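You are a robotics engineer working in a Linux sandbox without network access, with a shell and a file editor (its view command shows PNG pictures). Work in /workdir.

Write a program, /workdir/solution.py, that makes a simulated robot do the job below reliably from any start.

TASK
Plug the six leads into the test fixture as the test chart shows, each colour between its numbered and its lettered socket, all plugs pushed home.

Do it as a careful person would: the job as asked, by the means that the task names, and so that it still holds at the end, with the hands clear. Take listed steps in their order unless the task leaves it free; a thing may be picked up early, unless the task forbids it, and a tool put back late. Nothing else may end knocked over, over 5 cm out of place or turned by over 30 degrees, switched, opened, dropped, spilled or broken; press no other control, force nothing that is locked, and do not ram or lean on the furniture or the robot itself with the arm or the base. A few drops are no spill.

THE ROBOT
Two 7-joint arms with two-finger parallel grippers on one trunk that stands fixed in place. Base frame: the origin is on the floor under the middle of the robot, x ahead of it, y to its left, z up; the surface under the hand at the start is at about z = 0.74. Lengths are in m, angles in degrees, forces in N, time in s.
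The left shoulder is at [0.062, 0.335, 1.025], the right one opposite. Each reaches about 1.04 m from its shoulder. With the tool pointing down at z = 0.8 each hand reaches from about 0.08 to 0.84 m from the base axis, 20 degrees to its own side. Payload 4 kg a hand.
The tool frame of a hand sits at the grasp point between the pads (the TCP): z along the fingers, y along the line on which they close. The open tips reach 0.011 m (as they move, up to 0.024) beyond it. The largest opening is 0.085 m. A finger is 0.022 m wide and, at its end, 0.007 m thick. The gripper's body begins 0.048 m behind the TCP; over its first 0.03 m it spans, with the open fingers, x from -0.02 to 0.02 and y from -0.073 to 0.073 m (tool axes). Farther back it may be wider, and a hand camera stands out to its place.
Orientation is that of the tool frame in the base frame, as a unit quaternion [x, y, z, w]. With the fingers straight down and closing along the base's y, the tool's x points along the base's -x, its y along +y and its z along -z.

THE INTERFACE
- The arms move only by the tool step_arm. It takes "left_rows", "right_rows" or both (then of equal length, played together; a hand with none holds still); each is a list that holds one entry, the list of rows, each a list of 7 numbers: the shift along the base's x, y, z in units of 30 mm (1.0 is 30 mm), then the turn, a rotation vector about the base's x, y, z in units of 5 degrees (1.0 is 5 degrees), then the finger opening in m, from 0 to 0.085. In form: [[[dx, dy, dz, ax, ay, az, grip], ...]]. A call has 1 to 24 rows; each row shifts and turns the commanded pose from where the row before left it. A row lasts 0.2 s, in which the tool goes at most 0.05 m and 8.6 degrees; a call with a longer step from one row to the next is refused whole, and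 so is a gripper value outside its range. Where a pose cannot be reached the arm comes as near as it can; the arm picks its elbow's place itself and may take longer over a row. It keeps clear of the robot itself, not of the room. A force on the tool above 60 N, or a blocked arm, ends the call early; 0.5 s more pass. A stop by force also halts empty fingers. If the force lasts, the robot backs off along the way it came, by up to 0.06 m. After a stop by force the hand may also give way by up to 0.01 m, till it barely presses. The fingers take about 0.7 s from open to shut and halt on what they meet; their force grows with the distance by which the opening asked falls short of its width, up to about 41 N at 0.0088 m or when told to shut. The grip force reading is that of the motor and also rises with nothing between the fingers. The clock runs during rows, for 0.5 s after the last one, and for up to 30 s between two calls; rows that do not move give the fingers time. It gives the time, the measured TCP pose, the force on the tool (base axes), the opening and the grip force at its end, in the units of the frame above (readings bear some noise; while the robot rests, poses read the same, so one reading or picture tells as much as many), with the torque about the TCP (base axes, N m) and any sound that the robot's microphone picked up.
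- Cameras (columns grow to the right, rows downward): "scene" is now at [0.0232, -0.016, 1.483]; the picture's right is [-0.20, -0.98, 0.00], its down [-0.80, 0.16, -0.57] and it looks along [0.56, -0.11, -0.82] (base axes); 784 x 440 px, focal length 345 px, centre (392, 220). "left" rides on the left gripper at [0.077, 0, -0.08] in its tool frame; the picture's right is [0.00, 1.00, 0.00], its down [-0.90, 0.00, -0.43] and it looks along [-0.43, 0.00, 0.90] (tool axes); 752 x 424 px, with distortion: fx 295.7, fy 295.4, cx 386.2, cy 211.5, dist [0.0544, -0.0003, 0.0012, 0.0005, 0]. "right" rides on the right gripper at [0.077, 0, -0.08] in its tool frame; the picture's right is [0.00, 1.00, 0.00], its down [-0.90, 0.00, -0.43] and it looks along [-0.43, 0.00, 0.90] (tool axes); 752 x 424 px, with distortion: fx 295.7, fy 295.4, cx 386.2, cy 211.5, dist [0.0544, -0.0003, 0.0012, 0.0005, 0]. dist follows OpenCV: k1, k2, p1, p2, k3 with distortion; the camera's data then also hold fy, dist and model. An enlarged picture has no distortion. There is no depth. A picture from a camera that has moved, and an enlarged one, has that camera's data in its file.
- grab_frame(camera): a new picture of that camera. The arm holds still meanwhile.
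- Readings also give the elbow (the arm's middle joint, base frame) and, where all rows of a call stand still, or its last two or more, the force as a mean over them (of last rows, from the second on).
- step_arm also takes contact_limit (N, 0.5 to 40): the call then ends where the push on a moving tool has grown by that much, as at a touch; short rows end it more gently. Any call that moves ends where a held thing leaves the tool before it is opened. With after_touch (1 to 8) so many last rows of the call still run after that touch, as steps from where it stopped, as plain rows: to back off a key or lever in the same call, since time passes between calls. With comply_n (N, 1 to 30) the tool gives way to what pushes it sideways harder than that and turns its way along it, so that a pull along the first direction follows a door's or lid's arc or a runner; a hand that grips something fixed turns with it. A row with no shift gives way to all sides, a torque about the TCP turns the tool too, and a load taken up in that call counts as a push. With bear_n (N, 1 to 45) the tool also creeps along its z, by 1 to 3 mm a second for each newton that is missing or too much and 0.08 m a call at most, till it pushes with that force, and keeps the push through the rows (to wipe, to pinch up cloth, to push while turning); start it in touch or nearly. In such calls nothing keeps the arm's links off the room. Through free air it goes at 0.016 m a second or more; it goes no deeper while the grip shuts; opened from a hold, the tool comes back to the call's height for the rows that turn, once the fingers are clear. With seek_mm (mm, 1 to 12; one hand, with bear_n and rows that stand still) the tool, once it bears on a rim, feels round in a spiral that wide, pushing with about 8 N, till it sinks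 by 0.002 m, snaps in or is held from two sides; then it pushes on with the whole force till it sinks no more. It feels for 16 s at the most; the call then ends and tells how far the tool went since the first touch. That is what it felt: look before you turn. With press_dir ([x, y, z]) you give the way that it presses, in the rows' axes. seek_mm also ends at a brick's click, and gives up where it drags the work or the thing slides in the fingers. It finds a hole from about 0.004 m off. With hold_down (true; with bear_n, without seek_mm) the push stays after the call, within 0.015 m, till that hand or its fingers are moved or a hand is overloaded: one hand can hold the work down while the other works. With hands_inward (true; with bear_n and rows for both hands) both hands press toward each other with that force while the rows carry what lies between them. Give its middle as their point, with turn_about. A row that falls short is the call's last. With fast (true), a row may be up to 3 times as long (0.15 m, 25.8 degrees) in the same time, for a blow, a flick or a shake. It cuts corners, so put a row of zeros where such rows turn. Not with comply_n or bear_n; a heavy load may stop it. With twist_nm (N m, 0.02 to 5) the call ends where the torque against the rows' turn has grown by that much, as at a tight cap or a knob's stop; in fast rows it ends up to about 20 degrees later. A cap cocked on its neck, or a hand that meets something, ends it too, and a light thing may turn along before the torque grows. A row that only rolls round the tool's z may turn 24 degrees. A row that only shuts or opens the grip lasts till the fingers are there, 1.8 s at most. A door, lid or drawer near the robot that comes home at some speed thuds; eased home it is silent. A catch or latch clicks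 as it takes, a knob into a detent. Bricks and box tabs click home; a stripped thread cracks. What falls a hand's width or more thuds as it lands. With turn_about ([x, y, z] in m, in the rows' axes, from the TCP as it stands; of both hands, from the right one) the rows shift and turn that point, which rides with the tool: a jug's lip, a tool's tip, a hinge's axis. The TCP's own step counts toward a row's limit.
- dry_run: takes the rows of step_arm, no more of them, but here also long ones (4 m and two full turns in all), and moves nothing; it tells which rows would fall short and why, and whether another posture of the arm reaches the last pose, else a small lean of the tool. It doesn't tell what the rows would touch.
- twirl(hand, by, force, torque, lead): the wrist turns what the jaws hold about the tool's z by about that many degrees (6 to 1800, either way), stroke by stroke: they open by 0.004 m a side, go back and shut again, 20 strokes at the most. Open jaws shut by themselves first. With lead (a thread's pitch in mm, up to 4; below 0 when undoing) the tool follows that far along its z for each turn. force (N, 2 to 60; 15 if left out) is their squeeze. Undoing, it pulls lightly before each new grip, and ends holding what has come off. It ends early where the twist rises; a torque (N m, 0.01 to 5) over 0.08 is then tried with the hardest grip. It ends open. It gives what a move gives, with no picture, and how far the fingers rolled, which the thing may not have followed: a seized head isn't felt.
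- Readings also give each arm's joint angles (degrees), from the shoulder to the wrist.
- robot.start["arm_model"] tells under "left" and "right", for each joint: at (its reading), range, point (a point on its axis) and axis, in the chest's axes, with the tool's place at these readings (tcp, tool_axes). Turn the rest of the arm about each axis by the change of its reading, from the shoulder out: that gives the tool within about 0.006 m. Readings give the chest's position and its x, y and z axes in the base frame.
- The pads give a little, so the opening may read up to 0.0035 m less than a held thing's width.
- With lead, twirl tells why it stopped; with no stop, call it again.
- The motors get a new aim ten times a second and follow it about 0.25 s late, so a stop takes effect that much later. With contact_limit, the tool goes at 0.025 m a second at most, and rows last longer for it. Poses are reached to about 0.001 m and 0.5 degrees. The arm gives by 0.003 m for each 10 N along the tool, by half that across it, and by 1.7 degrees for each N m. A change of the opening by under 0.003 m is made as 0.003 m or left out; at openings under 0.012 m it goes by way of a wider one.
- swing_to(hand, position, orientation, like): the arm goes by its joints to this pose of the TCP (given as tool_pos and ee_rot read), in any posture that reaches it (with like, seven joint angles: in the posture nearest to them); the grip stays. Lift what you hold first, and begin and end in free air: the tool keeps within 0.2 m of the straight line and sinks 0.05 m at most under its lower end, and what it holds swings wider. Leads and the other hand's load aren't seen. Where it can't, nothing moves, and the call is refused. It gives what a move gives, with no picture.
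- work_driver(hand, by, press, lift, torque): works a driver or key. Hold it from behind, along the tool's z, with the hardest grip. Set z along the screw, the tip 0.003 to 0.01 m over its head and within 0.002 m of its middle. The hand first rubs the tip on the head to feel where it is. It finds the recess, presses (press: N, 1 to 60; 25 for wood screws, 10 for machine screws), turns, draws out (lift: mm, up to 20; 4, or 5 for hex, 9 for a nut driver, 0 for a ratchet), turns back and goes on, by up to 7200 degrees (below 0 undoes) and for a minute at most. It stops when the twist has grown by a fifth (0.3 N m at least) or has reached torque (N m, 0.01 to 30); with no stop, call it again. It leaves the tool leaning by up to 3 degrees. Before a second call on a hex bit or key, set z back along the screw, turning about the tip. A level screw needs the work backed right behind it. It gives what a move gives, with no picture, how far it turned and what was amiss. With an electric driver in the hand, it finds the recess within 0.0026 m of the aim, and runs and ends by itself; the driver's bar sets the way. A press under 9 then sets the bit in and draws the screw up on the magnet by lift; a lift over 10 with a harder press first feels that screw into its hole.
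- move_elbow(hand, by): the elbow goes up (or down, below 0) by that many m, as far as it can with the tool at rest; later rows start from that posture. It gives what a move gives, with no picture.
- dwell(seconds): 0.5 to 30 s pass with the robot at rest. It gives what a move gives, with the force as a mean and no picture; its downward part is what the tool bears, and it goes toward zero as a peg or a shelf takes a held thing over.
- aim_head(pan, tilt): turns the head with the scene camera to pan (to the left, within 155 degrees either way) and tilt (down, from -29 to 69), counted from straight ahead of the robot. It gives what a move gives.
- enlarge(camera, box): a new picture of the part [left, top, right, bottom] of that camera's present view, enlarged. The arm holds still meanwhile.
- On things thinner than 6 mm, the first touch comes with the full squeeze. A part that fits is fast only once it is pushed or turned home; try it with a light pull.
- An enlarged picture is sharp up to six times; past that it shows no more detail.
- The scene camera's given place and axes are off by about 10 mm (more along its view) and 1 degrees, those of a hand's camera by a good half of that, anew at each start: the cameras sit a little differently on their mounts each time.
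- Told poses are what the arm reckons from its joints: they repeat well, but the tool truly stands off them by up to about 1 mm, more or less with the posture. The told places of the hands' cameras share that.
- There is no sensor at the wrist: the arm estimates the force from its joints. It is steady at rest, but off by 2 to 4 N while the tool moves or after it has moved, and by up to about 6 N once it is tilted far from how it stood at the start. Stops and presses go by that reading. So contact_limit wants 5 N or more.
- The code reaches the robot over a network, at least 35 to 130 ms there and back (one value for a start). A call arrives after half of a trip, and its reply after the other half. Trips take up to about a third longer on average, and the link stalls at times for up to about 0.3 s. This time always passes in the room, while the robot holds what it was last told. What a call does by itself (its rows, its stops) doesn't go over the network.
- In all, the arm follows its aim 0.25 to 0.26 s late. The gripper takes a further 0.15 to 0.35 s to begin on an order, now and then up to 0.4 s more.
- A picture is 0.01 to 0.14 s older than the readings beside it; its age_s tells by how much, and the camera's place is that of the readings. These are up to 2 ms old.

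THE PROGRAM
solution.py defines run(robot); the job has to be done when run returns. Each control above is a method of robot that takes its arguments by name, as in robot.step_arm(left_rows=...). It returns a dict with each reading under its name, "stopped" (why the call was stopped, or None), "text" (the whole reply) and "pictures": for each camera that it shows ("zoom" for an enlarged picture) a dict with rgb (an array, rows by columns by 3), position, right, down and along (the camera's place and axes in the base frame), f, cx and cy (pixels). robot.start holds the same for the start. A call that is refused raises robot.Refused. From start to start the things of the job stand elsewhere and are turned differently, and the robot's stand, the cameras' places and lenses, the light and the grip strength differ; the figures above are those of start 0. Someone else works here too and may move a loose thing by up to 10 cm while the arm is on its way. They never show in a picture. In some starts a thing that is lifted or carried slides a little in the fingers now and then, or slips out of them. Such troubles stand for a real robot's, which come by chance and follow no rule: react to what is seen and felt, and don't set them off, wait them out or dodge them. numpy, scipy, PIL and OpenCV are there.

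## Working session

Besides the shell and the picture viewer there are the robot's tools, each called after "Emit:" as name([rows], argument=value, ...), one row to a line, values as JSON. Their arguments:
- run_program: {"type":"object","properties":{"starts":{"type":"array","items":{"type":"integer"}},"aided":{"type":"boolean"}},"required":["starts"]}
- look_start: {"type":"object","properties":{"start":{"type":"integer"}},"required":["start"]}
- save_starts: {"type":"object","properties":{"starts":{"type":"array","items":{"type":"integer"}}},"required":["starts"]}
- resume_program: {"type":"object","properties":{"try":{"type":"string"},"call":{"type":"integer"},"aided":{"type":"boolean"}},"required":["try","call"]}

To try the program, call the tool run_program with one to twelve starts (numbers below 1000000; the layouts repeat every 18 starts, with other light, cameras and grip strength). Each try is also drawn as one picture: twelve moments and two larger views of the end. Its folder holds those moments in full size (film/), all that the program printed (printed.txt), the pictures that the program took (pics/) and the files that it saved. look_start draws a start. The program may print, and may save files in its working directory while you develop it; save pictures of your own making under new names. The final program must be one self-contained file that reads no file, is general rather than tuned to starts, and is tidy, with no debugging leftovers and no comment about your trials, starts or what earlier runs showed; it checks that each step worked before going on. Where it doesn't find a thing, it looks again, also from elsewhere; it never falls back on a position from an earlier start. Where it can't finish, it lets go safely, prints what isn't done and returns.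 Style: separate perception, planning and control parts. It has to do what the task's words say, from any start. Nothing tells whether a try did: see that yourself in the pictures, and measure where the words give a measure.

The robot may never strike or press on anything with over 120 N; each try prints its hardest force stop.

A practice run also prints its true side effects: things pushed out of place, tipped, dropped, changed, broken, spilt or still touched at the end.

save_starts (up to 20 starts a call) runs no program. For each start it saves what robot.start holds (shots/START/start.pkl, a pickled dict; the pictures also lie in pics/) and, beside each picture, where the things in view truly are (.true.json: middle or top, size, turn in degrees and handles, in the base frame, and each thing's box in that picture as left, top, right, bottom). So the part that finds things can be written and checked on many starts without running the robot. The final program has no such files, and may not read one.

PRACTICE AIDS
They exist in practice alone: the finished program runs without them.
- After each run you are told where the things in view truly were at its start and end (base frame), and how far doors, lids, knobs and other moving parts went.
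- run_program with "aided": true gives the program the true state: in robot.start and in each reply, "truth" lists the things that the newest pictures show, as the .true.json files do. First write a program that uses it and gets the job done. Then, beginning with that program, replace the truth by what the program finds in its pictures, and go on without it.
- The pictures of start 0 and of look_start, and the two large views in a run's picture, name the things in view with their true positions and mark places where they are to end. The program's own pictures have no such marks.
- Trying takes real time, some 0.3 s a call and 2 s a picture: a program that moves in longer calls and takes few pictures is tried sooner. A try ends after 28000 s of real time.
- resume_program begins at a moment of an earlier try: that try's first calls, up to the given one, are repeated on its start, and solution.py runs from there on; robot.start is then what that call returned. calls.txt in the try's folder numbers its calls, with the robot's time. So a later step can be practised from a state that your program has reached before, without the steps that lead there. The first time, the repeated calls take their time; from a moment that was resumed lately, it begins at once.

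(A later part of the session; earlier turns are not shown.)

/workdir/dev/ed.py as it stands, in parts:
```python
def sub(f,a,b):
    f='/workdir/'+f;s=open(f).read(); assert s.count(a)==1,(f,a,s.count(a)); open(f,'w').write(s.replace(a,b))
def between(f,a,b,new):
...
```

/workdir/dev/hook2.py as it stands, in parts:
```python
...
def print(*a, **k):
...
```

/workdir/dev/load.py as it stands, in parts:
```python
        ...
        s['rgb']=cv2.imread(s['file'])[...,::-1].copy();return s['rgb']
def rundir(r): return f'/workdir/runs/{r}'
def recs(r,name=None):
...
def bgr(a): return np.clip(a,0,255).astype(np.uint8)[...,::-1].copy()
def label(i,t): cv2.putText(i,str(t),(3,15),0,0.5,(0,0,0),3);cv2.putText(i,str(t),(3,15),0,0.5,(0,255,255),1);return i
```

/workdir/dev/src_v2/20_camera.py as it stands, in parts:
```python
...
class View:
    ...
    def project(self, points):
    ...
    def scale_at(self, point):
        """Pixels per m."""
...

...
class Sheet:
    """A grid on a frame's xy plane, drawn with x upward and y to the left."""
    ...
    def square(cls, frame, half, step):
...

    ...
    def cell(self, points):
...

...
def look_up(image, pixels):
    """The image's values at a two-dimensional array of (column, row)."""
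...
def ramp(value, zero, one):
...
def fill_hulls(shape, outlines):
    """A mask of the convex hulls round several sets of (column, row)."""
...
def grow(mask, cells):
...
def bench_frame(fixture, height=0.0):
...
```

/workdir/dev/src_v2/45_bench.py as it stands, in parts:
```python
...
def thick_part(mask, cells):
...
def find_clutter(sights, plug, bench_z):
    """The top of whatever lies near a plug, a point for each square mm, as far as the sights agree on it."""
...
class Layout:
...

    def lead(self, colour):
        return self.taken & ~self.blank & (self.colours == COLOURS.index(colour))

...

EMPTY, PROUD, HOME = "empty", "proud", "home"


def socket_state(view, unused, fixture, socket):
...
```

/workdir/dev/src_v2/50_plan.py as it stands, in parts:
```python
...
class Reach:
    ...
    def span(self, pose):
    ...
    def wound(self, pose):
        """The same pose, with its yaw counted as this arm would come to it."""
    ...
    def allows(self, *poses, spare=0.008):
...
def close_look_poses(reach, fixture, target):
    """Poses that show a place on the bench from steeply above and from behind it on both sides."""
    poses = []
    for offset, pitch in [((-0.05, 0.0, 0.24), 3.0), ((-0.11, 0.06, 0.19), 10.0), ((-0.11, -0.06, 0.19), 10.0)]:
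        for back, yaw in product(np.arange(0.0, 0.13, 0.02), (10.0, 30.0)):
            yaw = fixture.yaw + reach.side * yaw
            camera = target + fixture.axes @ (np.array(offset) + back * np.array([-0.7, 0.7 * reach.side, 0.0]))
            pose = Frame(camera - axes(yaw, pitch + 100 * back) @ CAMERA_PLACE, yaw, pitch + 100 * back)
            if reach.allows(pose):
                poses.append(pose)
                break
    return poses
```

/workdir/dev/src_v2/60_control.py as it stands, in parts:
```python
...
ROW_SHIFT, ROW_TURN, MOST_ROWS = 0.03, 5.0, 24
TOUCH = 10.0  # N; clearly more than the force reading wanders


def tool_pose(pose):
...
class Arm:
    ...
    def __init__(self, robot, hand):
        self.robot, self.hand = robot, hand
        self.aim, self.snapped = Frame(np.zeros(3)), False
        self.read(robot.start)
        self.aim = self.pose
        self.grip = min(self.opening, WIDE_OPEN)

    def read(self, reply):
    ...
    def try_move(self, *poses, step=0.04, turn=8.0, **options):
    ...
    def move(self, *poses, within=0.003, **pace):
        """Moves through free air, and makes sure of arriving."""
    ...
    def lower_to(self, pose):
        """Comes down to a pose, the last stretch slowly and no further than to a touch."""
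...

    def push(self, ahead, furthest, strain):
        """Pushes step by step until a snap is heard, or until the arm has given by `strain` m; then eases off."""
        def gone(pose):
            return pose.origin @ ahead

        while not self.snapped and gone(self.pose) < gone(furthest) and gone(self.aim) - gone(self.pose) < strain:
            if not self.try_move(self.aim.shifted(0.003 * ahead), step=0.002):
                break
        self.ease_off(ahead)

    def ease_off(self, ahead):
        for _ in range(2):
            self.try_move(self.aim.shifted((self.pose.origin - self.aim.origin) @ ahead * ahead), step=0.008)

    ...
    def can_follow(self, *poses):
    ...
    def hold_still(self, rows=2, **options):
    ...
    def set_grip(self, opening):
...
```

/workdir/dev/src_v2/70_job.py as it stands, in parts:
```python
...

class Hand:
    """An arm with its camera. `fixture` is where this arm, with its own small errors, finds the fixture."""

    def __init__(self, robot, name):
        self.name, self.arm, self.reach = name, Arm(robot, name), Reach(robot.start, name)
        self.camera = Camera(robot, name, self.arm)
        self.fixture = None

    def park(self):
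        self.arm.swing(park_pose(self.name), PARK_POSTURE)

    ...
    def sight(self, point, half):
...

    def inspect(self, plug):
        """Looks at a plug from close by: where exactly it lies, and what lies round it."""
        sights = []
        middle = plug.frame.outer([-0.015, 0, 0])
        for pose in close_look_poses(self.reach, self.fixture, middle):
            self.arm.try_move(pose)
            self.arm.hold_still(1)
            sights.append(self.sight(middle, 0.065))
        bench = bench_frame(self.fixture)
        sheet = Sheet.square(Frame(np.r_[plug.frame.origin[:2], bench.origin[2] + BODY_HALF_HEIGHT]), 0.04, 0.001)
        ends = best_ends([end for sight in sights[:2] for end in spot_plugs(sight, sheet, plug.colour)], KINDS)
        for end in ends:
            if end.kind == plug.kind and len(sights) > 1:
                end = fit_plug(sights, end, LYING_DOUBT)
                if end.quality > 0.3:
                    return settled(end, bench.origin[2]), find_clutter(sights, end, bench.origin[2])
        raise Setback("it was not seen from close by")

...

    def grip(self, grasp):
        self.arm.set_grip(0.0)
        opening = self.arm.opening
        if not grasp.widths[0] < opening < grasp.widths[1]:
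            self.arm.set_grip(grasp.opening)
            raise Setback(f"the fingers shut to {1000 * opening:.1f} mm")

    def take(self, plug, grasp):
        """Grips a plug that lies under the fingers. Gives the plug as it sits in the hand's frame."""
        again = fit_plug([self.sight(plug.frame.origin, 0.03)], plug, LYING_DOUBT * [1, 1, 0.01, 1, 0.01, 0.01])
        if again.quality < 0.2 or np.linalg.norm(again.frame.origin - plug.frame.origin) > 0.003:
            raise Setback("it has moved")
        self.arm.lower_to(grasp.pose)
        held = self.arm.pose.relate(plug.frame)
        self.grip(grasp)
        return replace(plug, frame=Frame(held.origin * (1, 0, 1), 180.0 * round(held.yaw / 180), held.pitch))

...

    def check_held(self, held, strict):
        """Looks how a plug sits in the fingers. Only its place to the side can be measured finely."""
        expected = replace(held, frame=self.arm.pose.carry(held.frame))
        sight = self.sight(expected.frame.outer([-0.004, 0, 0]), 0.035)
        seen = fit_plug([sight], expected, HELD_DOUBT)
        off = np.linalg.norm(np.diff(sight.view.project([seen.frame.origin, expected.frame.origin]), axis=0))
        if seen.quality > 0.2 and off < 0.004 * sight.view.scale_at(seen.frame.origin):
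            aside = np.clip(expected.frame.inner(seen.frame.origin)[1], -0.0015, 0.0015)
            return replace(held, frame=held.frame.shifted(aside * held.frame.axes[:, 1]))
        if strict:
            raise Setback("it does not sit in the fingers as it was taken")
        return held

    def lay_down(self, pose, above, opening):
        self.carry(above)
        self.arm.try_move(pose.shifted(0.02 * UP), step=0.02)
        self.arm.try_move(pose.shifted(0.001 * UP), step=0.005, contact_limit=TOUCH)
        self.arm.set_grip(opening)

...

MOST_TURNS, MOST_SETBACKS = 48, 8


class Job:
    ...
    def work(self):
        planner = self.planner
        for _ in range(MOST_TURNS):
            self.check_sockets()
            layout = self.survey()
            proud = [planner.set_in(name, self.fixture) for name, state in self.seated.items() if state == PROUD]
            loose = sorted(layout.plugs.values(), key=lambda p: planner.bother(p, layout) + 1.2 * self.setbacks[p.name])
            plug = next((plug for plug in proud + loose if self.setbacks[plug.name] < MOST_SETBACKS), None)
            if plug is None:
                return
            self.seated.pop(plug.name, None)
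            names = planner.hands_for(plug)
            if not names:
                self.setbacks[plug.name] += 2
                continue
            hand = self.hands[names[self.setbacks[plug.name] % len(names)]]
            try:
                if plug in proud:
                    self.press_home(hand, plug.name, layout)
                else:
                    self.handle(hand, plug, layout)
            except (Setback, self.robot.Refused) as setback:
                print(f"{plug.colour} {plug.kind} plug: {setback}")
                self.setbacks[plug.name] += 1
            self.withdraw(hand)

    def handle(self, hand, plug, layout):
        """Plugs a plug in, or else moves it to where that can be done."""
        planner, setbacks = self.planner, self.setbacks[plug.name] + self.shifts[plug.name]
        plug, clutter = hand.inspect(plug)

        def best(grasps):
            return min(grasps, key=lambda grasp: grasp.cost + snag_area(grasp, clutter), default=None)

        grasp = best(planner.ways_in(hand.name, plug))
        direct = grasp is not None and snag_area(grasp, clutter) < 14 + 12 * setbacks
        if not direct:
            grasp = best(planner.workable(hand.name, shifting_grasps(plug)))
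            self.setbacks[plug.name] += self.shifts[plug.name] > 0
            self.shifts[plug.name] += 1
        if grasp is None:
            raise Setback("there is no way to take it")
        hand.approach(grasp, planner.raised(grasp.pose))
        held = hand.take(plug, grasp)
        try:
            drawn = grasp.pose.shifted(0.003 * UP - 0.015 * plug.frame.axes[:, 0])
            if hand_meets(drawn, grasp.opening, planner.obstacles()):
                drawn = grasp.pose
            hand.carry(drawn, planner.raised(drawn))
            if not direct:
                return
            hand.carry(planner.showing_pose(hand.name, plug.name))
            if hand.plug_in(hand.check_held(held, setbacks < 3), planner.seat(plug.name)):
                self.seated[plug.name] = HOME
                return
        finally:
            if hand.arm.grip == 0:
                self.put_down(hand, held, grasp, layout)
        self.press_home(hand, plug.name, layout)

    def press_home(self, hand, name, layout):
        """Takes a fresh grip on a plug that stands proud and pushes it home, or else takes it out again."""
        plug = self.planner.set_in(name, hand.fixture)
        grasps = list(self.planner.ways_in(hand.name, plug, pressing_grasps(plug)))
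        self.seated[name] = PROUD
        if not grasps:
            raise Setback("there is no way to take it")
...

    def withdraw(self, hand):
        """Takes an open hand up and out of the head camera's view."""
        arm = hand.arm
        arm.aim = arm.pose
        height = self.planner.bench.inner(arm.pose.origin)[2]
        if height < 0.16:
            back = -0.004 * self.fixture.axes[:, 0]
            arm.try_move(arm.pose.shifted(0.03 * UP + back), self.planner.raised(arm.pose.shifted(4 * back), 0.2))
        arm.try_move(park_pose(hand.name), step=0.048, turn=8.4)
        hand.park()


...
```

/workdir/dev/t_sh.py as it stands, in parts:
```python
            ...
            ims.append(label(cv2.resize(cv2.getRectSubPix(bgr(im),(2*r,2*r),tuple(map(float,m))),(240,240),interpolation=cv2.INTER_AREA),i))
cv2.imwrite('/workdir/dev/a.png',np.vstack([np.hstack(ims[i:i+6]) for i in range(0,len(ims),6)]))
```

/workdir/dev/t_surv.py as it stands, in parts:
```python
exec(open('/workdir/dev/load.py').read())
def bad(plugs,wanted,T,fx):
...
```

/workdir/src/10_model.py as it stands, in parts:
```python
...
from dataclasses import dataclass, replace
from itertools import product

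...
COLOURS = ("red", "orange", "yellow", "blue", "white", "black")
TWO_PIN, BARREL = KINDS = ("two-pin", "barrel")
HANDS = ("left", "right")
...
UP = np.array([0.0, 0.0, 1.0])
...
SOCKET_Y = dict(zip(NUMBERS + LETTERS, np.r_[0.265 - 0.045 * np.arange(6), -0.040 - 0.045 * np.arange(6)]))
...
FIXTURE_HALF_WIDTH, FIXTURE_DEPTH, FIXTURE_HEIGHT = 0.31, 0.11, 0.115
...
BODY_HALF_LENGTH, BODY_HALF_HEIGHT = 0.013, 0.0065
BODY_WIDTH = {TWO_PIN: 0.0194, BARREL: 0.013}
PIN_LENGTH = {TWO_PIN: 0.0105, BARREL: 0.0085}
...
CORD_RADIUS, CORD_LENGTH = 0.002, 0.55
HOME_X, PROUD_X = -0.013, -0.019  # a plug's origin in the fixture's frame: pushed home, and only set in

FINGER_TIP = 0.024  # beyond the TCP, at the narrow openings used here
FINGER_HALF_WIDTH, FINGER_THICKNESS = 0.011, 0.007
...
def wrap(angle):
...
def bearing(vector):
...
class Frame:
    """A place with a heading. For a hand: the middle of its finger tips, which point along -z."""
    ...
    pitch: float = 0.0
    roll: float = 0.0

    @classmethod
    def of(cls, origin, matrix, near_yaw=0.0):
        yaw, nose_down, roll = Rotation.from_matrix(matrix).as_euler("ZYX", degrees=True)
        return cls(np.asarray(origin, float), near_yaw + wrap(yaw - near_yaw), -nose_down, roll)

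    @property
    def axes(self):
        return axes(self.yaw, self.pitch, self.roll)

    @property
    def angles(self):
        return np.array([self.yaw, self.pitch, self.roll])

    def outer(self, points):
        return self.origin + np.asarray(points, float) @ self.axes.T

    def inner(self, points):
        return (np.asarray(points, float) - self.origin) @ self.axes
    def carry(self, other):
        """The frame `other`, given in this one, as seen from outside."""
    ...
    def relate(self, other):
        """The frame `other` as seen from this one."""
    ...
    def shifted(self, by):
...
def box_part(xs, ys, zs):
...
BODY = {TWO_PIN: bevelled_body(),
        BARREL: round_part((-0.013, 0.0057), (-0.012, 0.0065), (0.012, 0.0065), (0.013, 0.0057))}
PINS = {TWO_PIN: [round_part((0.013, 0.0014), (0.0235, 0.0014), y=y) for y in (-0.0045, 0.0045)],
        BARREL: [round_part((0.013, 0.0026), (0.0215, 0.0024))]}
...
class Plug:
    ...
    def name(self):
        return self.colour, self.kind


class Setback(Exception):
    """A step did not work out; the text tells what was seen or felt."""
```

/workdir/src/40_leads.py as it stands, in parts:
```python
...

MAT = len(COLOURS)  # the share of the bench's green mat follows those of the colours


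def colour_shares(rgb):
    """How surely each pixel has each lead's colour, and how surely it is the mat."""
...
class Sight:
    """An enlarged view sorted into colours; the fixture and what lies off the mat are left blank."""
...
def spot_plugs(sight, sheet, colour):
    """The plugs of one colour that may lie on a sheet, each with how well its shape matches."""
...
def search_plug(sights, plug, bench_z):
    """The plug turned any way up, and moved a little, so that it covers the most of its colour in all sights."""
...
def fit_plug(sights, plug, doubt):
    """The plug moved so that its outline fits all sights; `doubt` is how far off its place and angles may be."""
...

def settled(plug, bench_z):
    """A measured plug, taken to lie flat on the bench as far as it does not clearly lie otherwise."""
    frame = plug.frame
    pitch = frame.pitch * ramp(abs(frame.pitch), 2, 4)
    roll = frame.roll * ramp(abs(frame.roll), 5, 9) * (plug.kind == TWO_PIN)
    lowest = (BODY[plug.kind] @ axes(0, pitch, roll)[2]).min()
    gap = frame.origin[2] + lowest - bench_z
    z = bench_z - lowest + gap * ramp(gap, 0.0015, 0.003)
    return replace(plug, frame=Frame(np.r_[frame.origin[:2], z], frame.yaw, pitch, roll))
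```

```bash
cd /workdir && cat > src/55_grasp.py <<'E'


# ======================================================================================
# Planning: grasps and places
# ======================================================================================

TRAVEL_HEIGHT = 0.085  # of the finger tips over the bench: above the cords of seated plugs
SKIM_HEIGHT = 0.005  # lifted so far, a plug passes over cords that lie flat and under those that do not
HAND_TIERS = np.array([  # height over the tips, extent ahead, behind, and to each side of the opening
    [0.000, 0.011, 0.011, 0.007], [0.012, 0.011, 0.011, 0.014], [0.036, 0.011, 0.011, 0.020],
    [0.037, 0.0195, 0.0195, 0.022], [0.070, 0.020, 0.020, 0.058], [0.085, 0.022, 0.100, 0.060],
    [0.110, 0.040, 0.105, 0.060]])


@dataclass(frozen=True, eq=False)
class Grasp:
    pose: Frame
    opening: float  # on the way down
    widths: tuple  # between which the fingers should come to rest
    cost: float
    entry: tuple = (0.0, 0.0, 0.0)  # from where the fingers come in, brushing hanging cords aside

    @property
    def landing(self):
        return self.pose.shifted(self.entry)


def off_the_bench(pose, opening, bench_z):
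    """The pose drawn back along its fingers as far as it takes to keep their tips above the bench."""
    half = opening / 2 + FINGER_THICKNESS
    lowest = pose.outer(box_part((-FINGER_HALF_WIDTH, FINGER_HALF_WIDTH), (-half, half), (0,)))[:, 2].min()
    return pose.shifted(max(bench_z + 0.0005 - lowest, 0) / pose.axes[2, 2] * pose.axes[:, 2])


def grasp_at(plug, along, pitch, lift, gap, cost, turn=0.0):
    """A grasp `along` a plug's axis from the middle of its body, the tips `lift` over its underside."""
    on_body = along + FINGER_HALF_WIDTH > -BODY_HALF_LENGTH
    width, height = (BODY_WIDTH[plug.kind], 2 * BODY_HALF_HEIGHT)[::-1 if plug.on_edge else 1]
    lean = (plug.frame.roll + 45) % 90 - 45
    frame = replace(plug.frame, roll=np.clip(lean, -25, 25) * on_body)
    askew = np.radians(abs(lean - frame.roll))
    across = width * np.cos(askew) + height * np.sin(askew) if on_body else 0.009
    tips = np.array([along, 0.0, lift + FINGER_HALF_WIDTH * np.sin(np.radians(abs(pitch))) - height / 2])
    widths = (width - 0.002, width + 0.0015) if on_body else (0.001, 0.0105)
    return Grasp(frame.carry(Frame(tips, turn, pitch)), across + 2 * gap, widths, cost)


def plugging_grasps(plug):
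    """Grasps that leave the fingers clear of the fixture when the plug is home."""
    return [grasp_at(plug, along - back, pitch, lift, gap, cost + 1200 * back + 1500 * lift - 1200 * gap)
            for (pitch, along, cost), back, lift, gap
            in product([(12, -0.005, 0), (19, -0.004, 2), (26, -0.003, 8), (3, -0.0095, 6)],
                       (0.0, 0.004), (0.001, 0.0045), (0.005, 0.0025))
            if pitch < 15 or back + lift < 0.002 or (plug.kind == TWO_PIN and pitch < 20)
            if pitch < 5 or lift < 0.002 or plug.kind == TWO_PIN
            if not plug.on_edge]


def pressing_grasps(plug):
    """Grasps for a plug that is already set into its socket, where the fingers can reach right past it."""
    return [grasp_at(plug, -0.006, pitch, -0.004, 0.005, 0.0) for pitch in (12, 19, 26, 33)]


def shifting_grasps(plug):
    """Grasps that are good enough to move a plug about, by its body, its sleeve or its cord."""
    return [grasp_at(plug, along, pitch, lift, gap,
                     100 * abs(along + 0.003) + 0.1 * abs(pitch) + 1000 * (lift - gap) + turn / 30, turn)
            for along, pitch, lift, gap, turn in product((0.014, 0.006, -0.003, -0.016, -0.028, -0.038, -0.048),
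                                                         (0, 15, 30, -15), (0.0006, 0.0045), (0.005, 0.0025), (0, 180))
            if along > -0.03 or abs(pitch + plug.frame.pitch) < 20
            if lift < 0.002 or (pitch == 0 and along > -0.03)]


def snag_area(pose, opening, clutter):
    """How many square mm of other things the fingers would pinch or, counted for less, come down on."""
    x, y, z = Frame(pose.origin, pose.yaw).inner(clutter).T
    slope = np.tan(np.radians(pose.pitch))
    lean = np.minimum(z, 0.035) * slope
    met = ((np.abs(x + lean / 2) < FINGER_HALF_WIDTH + 0.001 + np.abs(lean) / 2) & (z > x * slope)
           & (np.abs(y) < opening / 2 + FINGER_THICKNESS + 0.001))
    trodden = (np.abs(y) > opening / 2 + 0.001) & (z < 0.004)
    return (met * np.where(trodden, 0.25, 1.0)).sum()


def hindrance(grasp, clutter):
    """The snag area of a grasp, with the way in that it takes."""
    if not any(grasp.entry):
        return snag_area(grasp.pose, grasp.opening, clutter)
    left = clutter[clutter[:, 2] < grasp.landing.origin[2] + 0.011]
    return snag_area(grasp.landing, grasp.opening, clutter) + snag_area(grasp.pose, grasp.opening, left)


def hand_meets(pose, opening, points, margin=0.003):
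    x, y, z = pose.inner(points).T
    ahead, behind, aside = (np.interp(z + margin, HAND_TIERS[:, 0], extent) + margin for extent in HAND_TIERS.T[1:])
    return bool(((z > -margin) & (x < ahead) & (x > -behind) & (np.abs(y) < opening / 2 + aside)).any())


def level_shifts(lengths, count):
    return [length * axes(yaw)[:, 0] for length in lengths for yaw in np.arange(count) * 360 / count]


class Planner:
    """Decides which hand takes a plug, how, and where to."""

    def __init__(self, reach, fixture, chart, seated):
        self.reach, self.fixture, self.chart, self.seated = reach, fixture, chart, seated
        self.bench = bench_frame(fixture)

    def raised(self, pose, height=TRAVEL_HEIGHT):
        return replace(pose, origin=np.r_[pose.origin[:2], self.bench.origin[2] + height])

    def seat(self, name, x=HOME_X):
        """A plug's frame in line with its socket, within the fixture's frame."""
        return Frame(np.array([x, SOCKET_Y[self.chart[name]], 0.0]))

    def set_in(self, name, fixture):
        """A plug as it stands in its socket before it is pushed home."""
        return Plug(*name, fixture.carry(self.seat(name, PROUD_X)))

    def showing_pose(self, hand, name):
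        """A pose before a plug's socket in which the hand's camera has the mat behind the plug."""
        poses = [self.raised(self.fixture.carry(replace(self.seat(name, x), pitch=pitch)))
                 for x, pitch in ((-0.145, 0.0), (-0.18, 4.0), (-0.22, 9.0))]
        return next((pose for pose in poses if self.reach[hand].allows(pose)), poses[-1])

    def obstacles(self):
        """Points of the fixture and of the seated plugs, with the space under them."""
        ys = np.arange(-FIXTURE_HALF_WIDTH - 0.02, FIXTURE_HALF_WIDTH + 0.021, 0.006)
        parts = [box_part((0.0,), ys, np.arange(0.0, FIXTURE_HEIGHT + 0.005, 0.008)),
                 box_part(np.arange(0.0, FIXTURE_DEPTH, 0.015), ys[::3], (0.06, FIXTURE_HEIGHT + 0.005))]
        parts += [box_part(np.arange(-0.032, 0, 0.008), self.seat(name).origin[1] + np.array([-0.009, 0.0, 0.009]),
                           np.arange(0.002, 0.06, 0.008)) for name in self.seated]
        return self.bench.outer(np.vstack(parts))

    def workable(self, hand, grasps):
        """Those of the grasps that a hand can come down to, with the wrist wound as it has to be."""
        reach, obstacles = self.reach[hand], self.obstacles()
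        for grasp in grasps:
            grasp = replace(grasp, pose=reach.wound(off_the_bench(grasp.pose, grasp.opening, self.bench.origin[2])))
            if (reach.allows(grasp.pose, self.raised(grasp.pose), self.raised(grasp.landing))
                    and not any(hand_meets(pose, grasp.opening, obstacles) for pose in (grasp.pose, grasp.landing))):
                yield grasp

    def ways_in(self, hand, plug, grasps=None):
        """The grasps with which a hand can take a plug all the way into its socket."""
        for grasp in self.workable(hand, grasps or plugging_grasps(plug)):
            home = self.fixture.carry(self.seat(plug.name)).carry(as_held(plug, grasp.pose).frame.inverse)
            pushed = home.shifted(0.02 * self.fixture.axes[:, 0])
            if abs(grasp.pose.yaw - home.yaw) < 185 and self.reach[hand].allows(pushed, self.raised(home)):
                yield grasp

    def hands_for(self, plug):
        """The hands that can do something with a plug: those that can plug it in, else those that can shift it."""
        def strain(hand):
            return sum(np.linalg.norm(self.reach[hand].span(frame))
                       for frame in (plug.frame, self.fixture.carry(self.seat(plug.name))))

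        able = ([hand for hand in HANDS if any(self.ways_in(hand, plug))]
                or [hand for hand in HANDS if any(self.workable(hand, shifting_grasps(plug)))])
        return sorted(able, key=strain)

    def freest(self, hand, grasps, clutter):
        """The grasp that other things hinder least, coming in from a side if that helps; None if there is none."""
        def trouble(grasp):
            return grasp.cost + hindrance(grasp, clutter)

        grasps = list(grasps)
        if all(hindrance(grasp, clutter) > 5 for grasp in grasps):
            grasps += [replace(grasp, entry=tuple(shift + 0.0135 * UP), cost=grasp.cost + 8 + 200 * np.linalg.norm(shift))
                       for grasp, shift in product(grasps, level_shifts((0.012, 0.024, 0.036), 8))]
        return next(self.workable(hand, sorted(grasps, key=trouble)), None)

    def way_out(self, hand, plug, grasp, clutter, to_stay):
        """Where the hand skims with a gripped plug: from under other cords and, if it is to stay there, well clear of all."""
        skimming = replace(grasp, pose=grasp.pose.shifted(SKIM_HEIGHT * UP), entry=(0.0, 0.0, 0.0))
        over = clutter[clutter[:, 2] > plug.frame.origin[2] + 0.004]

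        def trouble(shift):
            x, y, _ = Frame(plug.frame.origin + shift, plug.frame.yaw).inner(clutter if to_stay else over).T
            near = ramp(np.abs(x + 0.003), 0.036, 0.016) * ramp(np.abs(y), 0.036 if to_stay else 0.016, 0.008)
            brushed = np.mean([snag_area(skimming.pose.shifted(t * shift), grasp.widths[1], over) for t in (0.3, 0.65, 1.0)])
            return near.sum() + brushed + 600 * np.linalg.norm(shift + 0.015 * axes(plug.frame.yaw)[:, 0])

        shifts = [shift for shift in level_shifts(np.arange(0.025 if to_stay else 0.005, 0.07, 0.01), 16)
                  if shift @ grasp.entry >= 0.7 * np.linalg.norm(shift) * np.hypot(*grasp.entry[:2])]
        ends = (replace(skimming, pose=skimming.pose.shifted(shift)) for shift in sorted(shifts, key=trouble))
        return next(self.workable(hand, ends), skimming).pose

    def other_end(self, plug, layout):
        """Where the other plug of a lead is, if that is known."""
        name = plug.colour, KINDS[plug.kind == TWO_PIN]
        if name in self.seated:
            return self.fixture.outer(self.seat(name).origin)
        return layout.plugs[name].frame.origin if name in layout.plugs else None

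    def resting_pose(self, hand, plug, grasp, layout, tip_over=0.0):
        """The hand pose that lays a held plug on a free place from which it can be plugged in.

        The plug is turned as its cord will trail, and rolled by `tip_over` so that it falls off its edge.
        """
        bend = plug.frame.outer([-CORD_LENGTH / 2, 0, 0])
        places = self.bench.outer(box_part(np.arange(-0.30, -0.085, 0.01), np.arange(-0.42, 0.42, 0.01), (BODY_HALF_HEIGHT,)))
        goal = self.fixture.outer(self.seat(plug.name, -0.11).origin)
        cost = (np.linalg.norm(places - plug.frame.origin, axis=1) + 0.3 * np.linalg.norm(places - goal, axis=1)
                - 15 * np.minimum(layout.room_at(plug.colour, places), 0.04))
        other = self.other_end(plug, layout)
        if other is not None:
            apart = np.linalg.norm(places - other, axis=1)
            cost += 3 * np.maximum(apart - 0.75 * CORD_LENGTH, 0) + 10 * np.maximum(0.06 - apart, 0)
        hold = plug.frame.relate(grasp.pose)
        fallback = None
        for place, most in product(places[np.argsort(cost)], (60, 0)):
            heading = self.fixture.yaw + np.clip(wrap(bearing(place - bend) - self.fixture.yaw), -most, most)
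            tipped = Frame(place, heading, 0.0, (90 + tip_over) * plug.on_edge)
            for laying in self.workable(hand, [replace(grasp, pose=tipped.carry(hold), entry=(0.0, 0.0, 0.0))]):
                if abs(laying.pose.yaw - grasp.pose.yaw) < 200:
                    fallback = fallback or laying.pose
                    if self.surely_pluggable(replace(plug, frame=Frame(place, heading))):
                        return laying.pose
        return fallback

    def surely_pluggable(self, plug):
        """Whether a plug could be plugged in from here even if its cord pulled it aside a little."""
        strays = [replace(plug, frame=plug.frame.carry(Frame(np.array([0.0, y, 0.0]), 500 * y))) for y in (-0.025, 0.025)]
        return any(all(any(self.ways_in(hand, stray, [grasp_at(stray, -0.005, 19, 0.001, 0.005, 0)])) for stray in strays)
                   for hand in HANDS)
E
cat > src/57_order.py <<'E'


# ======================================================================================
# Planning: the order of the plugs
# ======================================================================================

STRAIGHT_OUT = 0.05  # how far a seated plug's cord runs straight from the face


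def cord_course(ends, seated, bend):
    """How a cord will run, seen from above: as a V with its tip near `bend`. Gives points along each half."""
    roots = ends - np.outer(seated, (STRAIGHT_OUT, 0))
    half = (roots[0] - roots[1]) / 2 + 1e-6
    focus = np.linalg.norm(half)
    arm = max((CORD_LENGTH - STRAIGHT_OUT * sum(seated)) / 2 + BODY_HALF_LENGTH, focus)
    turn = np.linspace(0, 2 * np.pi, 72, endpoint=False)[:, None]
    tips = roots.mean(0) + (arm * np.cos(turn) * half + np.sqrt(arm ** 2 - focus ** 2) * np.sin(turn) * half[::-1] * (-1, 1)) / focus
    tip = tips[np.argmin(tips[:, 0] if all(seated) else np.linalg.norm(tips - bend, axis=1))]
    return np.array([np.vstack([np.linspace(end, root, 5), np.linspace(root, tip, 30)]) for end, root in zip(ends, roots)])


def least_gap(these, those):
    return np.linalg.norm(these.reshape(-1, 1, 2) - those.reshape(-1, 2), axis=-1).min()


class Order:
    """Weighs all orders of the loose plugs by how much the cords would cover and drag one another."""

    def __init__(self, planner, plugs):
        self.loose, self.seated = frozenset(plugs), set(planner.seated)
        self.sockets = {name: planner.seat(name, 0.0).origin[:2] for name in planner.chart}
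        self.places = {name: planner.bench.inner(plug.frame.origin)[:2] for name, plug in plugs.items()}
        self.bends = {name: planner.bench.inner(plug.frame.outer([-CORD_LENGTH / 2, 0, 0]))[:2] for name, plug in plugs.items()}
        self.course, self.clash, self.remainder = (cache(part) for part in (self.course, self.clash, self.remainder))

    def course(self, colour, loose):
        """The course of a lead of which the plugs `loose` are still to do."""
        ends = [(colour, kind) for kind in KINDS]
        bend = np.mean([self.bends[name] for name in ends if name in self.bends] or [(0, 0)], axis=0)
        return cord_course(np.array([(self.places if name in loose else self.sockets)[name] for name in ends]),
                           [name not in loose for name in ends], bend)

    def clash(self, name, own_loose, colour, loose):
        """The trouble that plugging in `name` has with the lead of one colour."""
        place, socket, end = self.places[name], self.sockets[name], KINDS.index(name[1])
        cord, course = self.course(name[0], own_loose)[end], self.course(colour, loose)
        others = [self.places[other] for other in loose if other != name]
        travel, anchored = abs(socket[1] - place[1]), len(own_loose) == 1
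        if colour == name[0] and anchored:
            return 3.0 * ramp(least_gap(place, course[1 - end]), 0.035, 0.012)
        if colour == name[0]:
            twisted = ramp((others[0][1] - socket[1]) * np.sign(place[1] - others[0][1]), 0.0, 0.08)
            return 2.0 * twisted + 4.0 * ramp(np.linalg.norm(socket - others[0]), 0.65 * CORD_LENGTH, 0.85 * CORD_LENGTH)
        crossing = least_gap(cord, course) < 0.008
        trouble = 0.3 * sum((other[1] - place[1]) * (other[1] - socket[1]) < 0 for other in others)
        trouble += 2.5 * crossing * len(others) * travel
        if len(loose) < 2:
            trouble += 3.0 * ramp(least_gap(place, course), 0.04, 0.012) + crossing * (0.06 + travel) * (2 if anchored else 6)
        if not anchored:
            trouble += 2.0 * sum(least_gap(other, cord) < 0.02 for other in others)
        return trouble

    def trouble(self, name, loose=None):
        """The least trouble with which the loose plugs can be plugged in, beginning with this one."""
        loose = loose or self.loose
        leads = {colour: tuple((colour, kind) for kind in KINDS if (colour, kind) in loose) for colour in COLOURS}
        return sum(self.clash(name, leads[name[0]], *lead) for lead in leads.items()) + self.remainder(loose - {name})

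    def remainder(self, loose):
        return min((self.trouble(name, loose) for name in loose), default=0.0)
E
cat > /tmp/e.py <<'E'
exec(open('/workdir/dev/ed.py').read())
f='src/10_model.py'
sub(f,'from itertools import','from functools import cache, cached_property\nfrom itertools import')
sub(f,'''    @property
    def axes(self):''','''    @cached_property
    def axes(self):''')
sub(f,'''    def outer(self, points):''','''    @property
    def inverse(self):
        return self.relate(Frame(np.zeros(3)))

    def outer(self, points):''')
sub(f,'''        return self.colour, self.kind
''','''        return self.colour, self.kind

    @property
    def on_edge(self):
        return self.kind == TWO_PIN and 45 < self.frame.roll % 180 < 135


def as_held(plug, pose):
    """A plug in the frame of a hand whose fingers have shut on it, and so have centred and squared it."""
    frame = pose.relate(plug.frame)
    return replace(plug, frame=Frame(frame.origin * (1, 0, 1), 180.0 * round(frame.yaw / 180), frame.pitch, 90.0 * plug.on_edge))
''')
sub('src/57_order.py','self.loose, self.seated = frozenset(plugs), set(planner.seated)','self.loose = frozenset(plugs)')
f='src/40_leads.py'
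sub(f,'''    roll = frame.roll * ramp(abs(frame.roll), 5, 9) * (plug.kind == TWO_PIN)
    lowest = (BODY[plug.kind] @ axes(0, pitch, roll)[2]).min()''','''    roll = wrap(2 * frame.roll) / 2
    roll *= ramp(abs(roll), 5, 9) * (plug.kind == TWO_PIN)
    lowest = (np.vstack([BODY[plug.kind], *PINS[plug.kind]]) @ axes(0, pitch, roll)[2]).min()''')
sub(f,'''def settled(plug, bench_z):''','''def measure_plug(sights, plug, kinds, bench_z):
    """The plug of one of these kinds that close sights show about where `plug` is expected, or None."""
    def worth(found):
        return (found.quality - 8 * np.hypot(*(found.frame.origin - plug.frame.origin)[:2]) + 0.05 * (found.kind == plug.kind)
                - 0.04 * (np.abs(wrap(2 * found.frame.angles[1:])).max() > 10))

    sheet = Sheet.square(Frame(np.r_[plug.frame.origin[:2], bench_z + BODY_HALF_HEIGHT]), 0.03, 0.001)
    spots = [spot for sight in sights[:2] for spot in spot_plugs(sight, sheet, plug.colour) if spot.kind in kinds]
    if not spots:
        return None
    spot = max(spots, key=worth)
    found = fit_plug(sights, spot, LYING_DOUBT)
    if found.quality < 0.88 or found.kind != plug.kind:
        turned = [fit_plug(sights, search_plug(sights, replace(spot, kind=kind), bench_z), LYING_DOUBT) for kind in kinds]
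        found = max(found, *turned, key=worth)
    return settled(found, bench_z) if found.quality > 0.3 else None


def covered_share(sight, plug):
    """How much of a plug's body the cords of other leads hide."""
    body = 1 - grow(1 - fill_hulls(sight.blank.shape, [sight.view.project(plug.frame.outer(BODY[plug.kind]))]), 6)
    others = np.delete(sight.shares, [COLOURS.index(plug.colour), MAT], axis=-1)
    return (others * body[..., None]).sum((0, 1)).max() / max(body.sum(), 1)


def settled(plug, bench_z):''')
sub(f,'''MAT = len(COLOURS)  # the share of the bench's green mat follows those of the colours
''','''MAT = len(COLOURS)  # the share of the bench's green mat follows those of the colours
LYING_DOUBT = np.array([0.003, 0.003, 0.003, 5.0, 4.0, 3.0])
HELD_DOUBT = np.array([0.002, 0.001, 0.002, 0.5, 4.0, 0.01])
''')
f='src/45_bench.py'
between(f,'''    def lead(self, colour):''','''

EMPTY, PROUD''','''    def room_at(self, colour, places):
        """How far each place is from everything but the lead of this colour."""
        lead = self.taken & ~self.blank & (self.colours == COLOURS.index(colour))
        room = np.float32(ndimage.distance_transform_edt(1 - thick_part(self.taken > grow(lead, 2), 2)) * self.sheet.step)
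        return look_up(room, self.sheet.cell(places)[None])[0]
''')
f='src/50_plan.py'
sub(f,'product(np.arange(0.0, 0.13, 0.02), (10.0, 30.0))','product(sorted(np.arange(-0.12, 0.13, 0.02), key=abs), (10.0, 30.0))')
E
python3 /tmp/e.py; cat /tmp/a.txt /tmp/b.txt | cut -c1-170; ps aux | grep t_surv | head -3
```

```text
agent     4682  0.0  0.0   4320  2648 ?        S    16:06   0:00 grep t_surv
```

```bash
cd /workdir && cat > /tmp/e.py <<'E'
exec(open('/workdir/dev/ed.py').read())
f='src/60_control.py'
between(f,'''    def push(self, ahead, furthest, strain):''','''    def ease_off(''','''    def push(self, ahead, furthest, force):
        """Pushes step by step until a snap is heard, the force is reached, or the hand is at `furthest`."""
        step = 0.007
        while (self.try_move(self.aim.shifted(step * ahead), step=0.003) and not self.snapped
               and (furthest.origin - self.pose.origin) @ ahead > 0
               and (self.aim.origin - self.pose.origin) @ ahead < MOST_STRAIN):
            missing = force - (self.idle_force - self.force) @ ahead
            if missing < 1.0:
                break
            step = np.clip(missing / STIFFNESS, 0.0015, 0.004)

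''')
sub(f,'''TOUCH = 10.0  # N; clearly more than the force reading wanders
''','''TOUCH = 10.0  # N; clearly more than the force reading wanders
STIFFNESS, MOST_STRAIN = 2000.0, 0.024  # N/m with which an arm gives under its own push, and how far it may give
''')
sub(f,'''        self.aim = self.pose
        self.grip = min''','''        self.aim, self.idle_force = self.pose, self.force
        self.grip = min''')
f='src/55_grasp.py'
between(f,'''def pressing_grasps(plug):''','''def shifting_grasps''','''def pressing_grasps(plug):
    """Grasps for a plug that is already set into its socket, where the fingers can reach right past it."""
    return [grasp_at(plug, -0.006, pitch, -0.004, 0.005, 0.0) for pitch in (12, 19, 26, 33)]


def shoulder_grasps(plug):
    """Grasps on the sleeve of a plug that is set into its socket; they push on the back of its body."""
    return [grasp_at(plug, -0.0275, pitch, 0.0015 - 0.00038 * pitch, 0.007, 0.0) for pitch in (5, 12, 19, 26)]


''')
f='src/70_job.py'
between(f,'LYING_DOUBT = ','\n\nclass Hand','''PUSH_FORCE = {TWO_PIN: 31.0, BARREL: 25.0}
PUSHES = [(0.75, 0, 0), (1, 0, 0), (1, 0, 0.001), (1, 0, -0.001), (1.1, 0.001, 0), (1.1, -0.001, 0)]  # strength, y, z
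''')
between(f,'''    def inspect(self, plug):''','''    def grip(self, grasp):''','''    def inspect(self, plug, kinds):
        """Looks at a plug from close by: which of these kinds it is, where exactly it lies, and what lies round it."""
        sights = []
        middle = plug.frame.outer([-0.015, 0, 0])
        for pose in close_look_poses(self.reach, self.fixture, middle):
            self.arm.try_move(pose)
            self.arm.hold_still(1)
            sights.append(self.sight(middle, 0.075))
        bench_z = bench_frame(self.fixture).origin[2]
        plug = measure_plug(sights, plug, kinds, bench_z) if len(sights) > 1 else None
        if plug is None:
            raise Setback("it was not seen from close by")
        return plug, find_clutter(sights, plug, bench_z)

    def approach(self, grasp, above):
        """Brings the open fingers to just over a grasp."""
        arm = self.arm
        arm.set_grip(grasp.opening)
        path = [replace(above, origin=np.r_[above.origin[:2], max(above.origin[2], arm.aim.origin[2])]), above]
        if not arm.can_follow(*path, grasp.landing, grasp.pose):
            raise Setback("the arm cannot follow the way to it")
        arm.move(*path)
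        arm.lower_to(grasp.landing.shifted((0.02 - grasp.entry[2]) * UP))
        if any(grasp.entry):
            arm.move(grasp.landing, grasp.pose.shifted(grasp.entry[2] * UP), step=0.005, contact_limit=TOUCH)

''')
between(f,'''        held = self.arm.pose.relate(plug.frame)
''','''    def check_held(''','''        held = as_held(plug, self.arm.pose)
        self.grip(grasp)
        return held

    def carry(self, *poses):
        """Moves with a plug in the fingers; makes sure that it stays there and that no cord is pulled taut."""
        opening = self.arm.opening
        try:
            self.arm.move(*poses, step=0.025, turn=7.0, contact_limit=TOUCH)
        finally:
            if self.arm.opening < opening - 0.003:
                raise Setback("it slipped in the fingers")

    def look_at_held(self, held):
        expected = replace(held, frame=self.arm.pose.carry(held.frame))
        return self.sight(expected.frame.outer([-0.004, 0, 0]), 0.035), expected

''')
sub(f,'''        expected = replace(held, frame=self.arm.pose.carry(held.frame))
        sight = self.sight(expected.frame.outer([-0.004, 0, 0]), 0.035)
''','''        sight, expected = self.look_at_held(held)
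''')
between(f,'''    def lay_down(self, pose, above, opening):''','''

# ======================================================================================
# The job''','''    def lay_down(self, pose, opening):
        if self.arm.aim.origin[2] > pose.origin[2] + 0.03:
            self.arm.try_move(pose.shifted(0.02 * UP), step=0.02)
        self.arm.try_move(pose.shifted(0.001 * UP), step=0.005, contact_limit=TOUCH)
        self.arm.set_grip(opening)

    def plug_in(self, held, seat):
        """Sets a held plug into its socket, pushes, and lets go. Tells whether it snapped home."""
        arm, ahead = self.arm, self.fixture.axes[:, 0]
        home = self.fixture.carry(seat).carry(held.frame.inverse)
        mouth = home.shifted(-PIN_LENGTH[held.kind] * ahead)

        def entered():
            return arm.snapped or (arm.pose.origin - mouth.origin) @ ahead > 0.0023

        self.carry(mouth.shifted(0.035 * UP - 0.007 * ahead), mouth.shifted(-0.007 * ahead))
        off = arm.aim.origin - arm.pose.origin
        arm.snapped, arm.idle_force = False, arm.force
        arm.try_move(mouth.shifted(0.008 * ahead + off * ramp(np.abs(off), 0.0004, 0.001)), step=0.003)
        if not entered():
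            arm.ease_off(ahead)
            arm.hold_still(6, bear_n=14, seek_mm=5, press_dir=ahead.tolist())
            arm.aim = arm.pose
            found = self.fixture.axes.T @ (arm.pose.origin - home.origin) * (0, 1, 1)
            home = home.shifted(self.fixture.axes @ found * ramp(np.linalg.norm(found), 0.0005, 0.002))
        if not entered():
            raise Setback("it did not find the socket")
        self.push_home(home, PUSH_FORCE[held.kind])
        arm.set_grip(BODY_WIDTH[held.kind] + 0.01)
        return arm.snapped

    def push_home(self, home, force):
        """Pushes until the plug snaps or slides in the fingers. Each new push allows for how the arm gave way sideways."""
        arm, ahead = self.arm, self.fixture.axes[:, 0]
        furthest = home.shifted(0.003 * ahead)
        for count, (strength, y, z) in enumerate(PUSHES):
            if count:
                give = self.fixture.axes.T @ (arm.pose.origin - arm.aim.origin)
                depth = (arm.pose.origin - home.origin) @ ahead
                offset = np.r_[depth, np.clip((y, z) - give[1:], -0.003, 0.003)]
                arm.try_move(home.shifted(self.fixture.axes @ offset), step=0.006)
            arm.push(ahead, furthest, strength * force)
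            if arm.snapped or (furthest.origin - arm.pose.origin) @ ahead <= 0:
                break
        arm.ease_off(ahead)

    def press_home(self, grasp, force):
        """Grips a plug that stands proud of its socket, and pushes. Tells whether it snapped home."""
        arm = self.arm
        arm.lower_to(grasp.pose)
        arm.snapped, arm.idle_force = False, arm.force
        self.grip(grasp)
        self.push_home(grasp.pose.shifted((HOME_X - PROUD_X + 0.001) * self.fixture.axes[:, 0] + DROOP * UP), force)
        return arm.snapped
''')
sub('src/10_model.py','''pushed home, and only set in
''','''pushed home, and only set in
DROOP = 0.001  # of a plug that is only set in
''')
between(f,'''            loose = sorted(layout.plugs.values()''','''            plug = next(''','''            order = Order(planner, layout.plugs)
            loose = sorted(layout.plugs.values(), key=lambda p: order.trouble(p.name) + 2 * max(self.setbacks[p.name] - 2, 0))
''')
between(f,'''    def handle(self, hand, plug, layout):''','''    def withdraw(self, hand):''','''    def handle(self, hand, plug, layout):
        """Plugs a plug in, or else moves it to where that can be done."""
        planner = self.planner
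        plug, clutter = hand.inspect(plug, [kind for kind in KINDS if (plug.colour, kind) not in self.seated])
        attempts = self.setbacks[plug.name] + self.shifts[plug.name]
        grasp = planner.freest(hand.name, planner.ways_in(hand.name, plug), clutter)
        direct = grasp is not None and hindrance(grasp, clutter) < 14 + 10 * attempts
        if not direct:
            grasp = planner.freest(hand.name, planner.workable(hand.name, shifting_grasps(plug)), clutter)
            self.setbacks[plug.name] += self.shifts[plug.name] > 1
            self.shifts[plug.name] += 1
        if grasp is None:
            raise Setback("there is no way to take it")
        only_hemmed_in = not direct and attempts % 3 < 2 and any(any(planner.ways_in(name, plug)) for name in HANDS)
        drawn = planner.way_out(hand.name, plug, grasp, clutter, only_hemmed_in)
        hand.approach(grasp, planner.raised(grasp.landing))
        held = hand.take(plug, grasp)
        try:
            hand.carry(grasp.pose.shifted(SKIM_HEIGHT * UP), drawn)
            if not only_hemmed_in:
                hand.carry(planner.raised(drawn))
            if only_hemmed_in or (covered_share(*hand.look_at_held(held)) > 2):
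                hand.lay_down(drawn.shifted(-SKIM_HEIGHT * UP), grasp.opening)
            elif direct:
                hand.carry(planner.showing_pose(hand.name, plug.name))
                snapped = hand.plug_in(hand.check_held(held, attempts < 3), planner.seat(plug.name))
                self.seated[plug.name] = HOME if snapped else PROUD
        finally:
            if hand.arm.grip == 0:
                self.put_down(hand, held, grasp, layout)
        if self.seated.get(plug.name) == PROUD:
            self.press_home(hand, plug.name, layout)

    def press_home(self, hand, name, layout):
        """Takes fresh grips on a plug that stands proud and pushes it home, or else takes it out again."""
        self.seated.pop(name, None)
        plug = self.planner.set_in(name, hand.fixture)
        grasps = [grasp for choice in (shoulder_grasps, pressing_grasps)
                  for grasp in list(self.planner.ways_in(hand.name, plug, choice(plug)))[:1]]
        self.seated[name] = PROUD
        if not grasps:
            raise Setback("there is no way to take it")
        for grasp in grasps:
            hand.approach(grasp, self.planner.raised(grasp.pose))
            if hand.press_home(grasp, 1.3 * PUSH_FORCE[plug.kind]):
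                self.seated[name] = HOME
                hand.arm.set_grip(grasp.opening)
                return
        del self.seated[name]
        self.put_down(hand, as_held(plug, grasp.pose), grasp, layout)
        raise Setback("it did not snap home")

    def put_down(self, hand, held, grasp, layout):
        arm = hand.arm
        arm.aim = arm.pose
        if self.fixture.inner(arm.pose.origin)[0] > -0.06:
            arm.try_move(arm.pose.shifted(-0.035 * self.fixture.axes[:, 0]), step=0.01)
        if arm.opening > 0.001:
            with suppress(Setback):
                hand.carry(self.planner.raised(arm.aim))
                plug = replace(held, frame=arm.pose.carry(held.frame))
                tip_over = TIP_OVER * (-1) ** self.shifts[plug.name]
                pose = self.planner.resting_pose(hand.name, plug, replace(grasp, pose=arm.pose), layout, tip_over) or grasp.pose
                hand.carry(self.planner.raised(pose))
                hand.lay_down(pose, grasp.opening + 0.004)
        if arm.grip == 0:
            hand.lay_down(self.planner.raised(arm.aim, 0.015), grasp.opening + 0.004)

''')
sub(f,'''MOST_TURNS, MOST_SETBACKS = 48, 8
''','''MOST_TURNS, MOST_SETBACKS = 48, 8
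TIP_OVER = 42.0  # by how much a plug that stands on its edge is rolled before it is let go
''')
E
python3 /tmp/e.py; cat /tmp/a.txt /tmp/b.txt | cut -c1-170
```

```text
(no output)
```

```bash
cd /workdir && cat > dev/t_cov.py <<'E'
exec(open('/workdir/dev/load.py').read())
R=[]
for d in sorted(glob.glob('/workdir/runs/'+sys.argv[1]+'_*')):
    r=os.path.basename(d)
    for n,c,(a,k,res),T in recs(r,'fit_plug'):
        if len(a[0])==1 and a[2][3]<1:
            fx=Frame(np.array([2.0,0,0.79]))
            s=Sight(a[0][0].view,fx);p=a[1]
            body = 1 - grow(1 - fill_hulls(s.blank.shape, [s.view.project(p.frame.outer(BODY[p.kind]))]), 6)
            sh=(s.shares*body[...,None]).sum((0,1))/body.sum()
            m=s.view.project(p.frame.origin);rr=int(0.03*s.view.scale_at(p.frame.origin))
            im=cv2.resize(cv2.getRectSubPix(bgr(s.view.rgb),(2*rr,2*rr),tuple(map(float,m))),(200,200),interpolation=cv2.INTER_AREA)
            o=sh.copy();o[[COLOURS.index(p.colour),MAT]]=0
            R.append((o.max(),label(im,f'{r[9:]}:{c} {COLOURS[o.argmax()][:3]} {o.max():.2f} q{res.quality:.1f}')))
R.sort(key=lambda x:-x[0]);print(len(R),np.round([x[0] for x in R[::6]],2))
ims=[x[1] for x in R[:36]]
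cv2.imwrite('/workdir/dev/a.png',np.vstack([np.hstack(ims[i:i+9]) for i in range(0,len(ims),9)]))
E
python3 dev/t_cov.py 009; cat /tmp/a.txt /tmp/b.txt | cut -c1-170
```

```text
147 [0.49 0.21 0.12 0.09 0.08 0.07 0.06 0.05 0.04 0.04 0.03 0.03 0.03 0.03 0.02 0.02 0.02 0.01 0.01 0.01 0.01 0.   0.   0.   0.  ]
```

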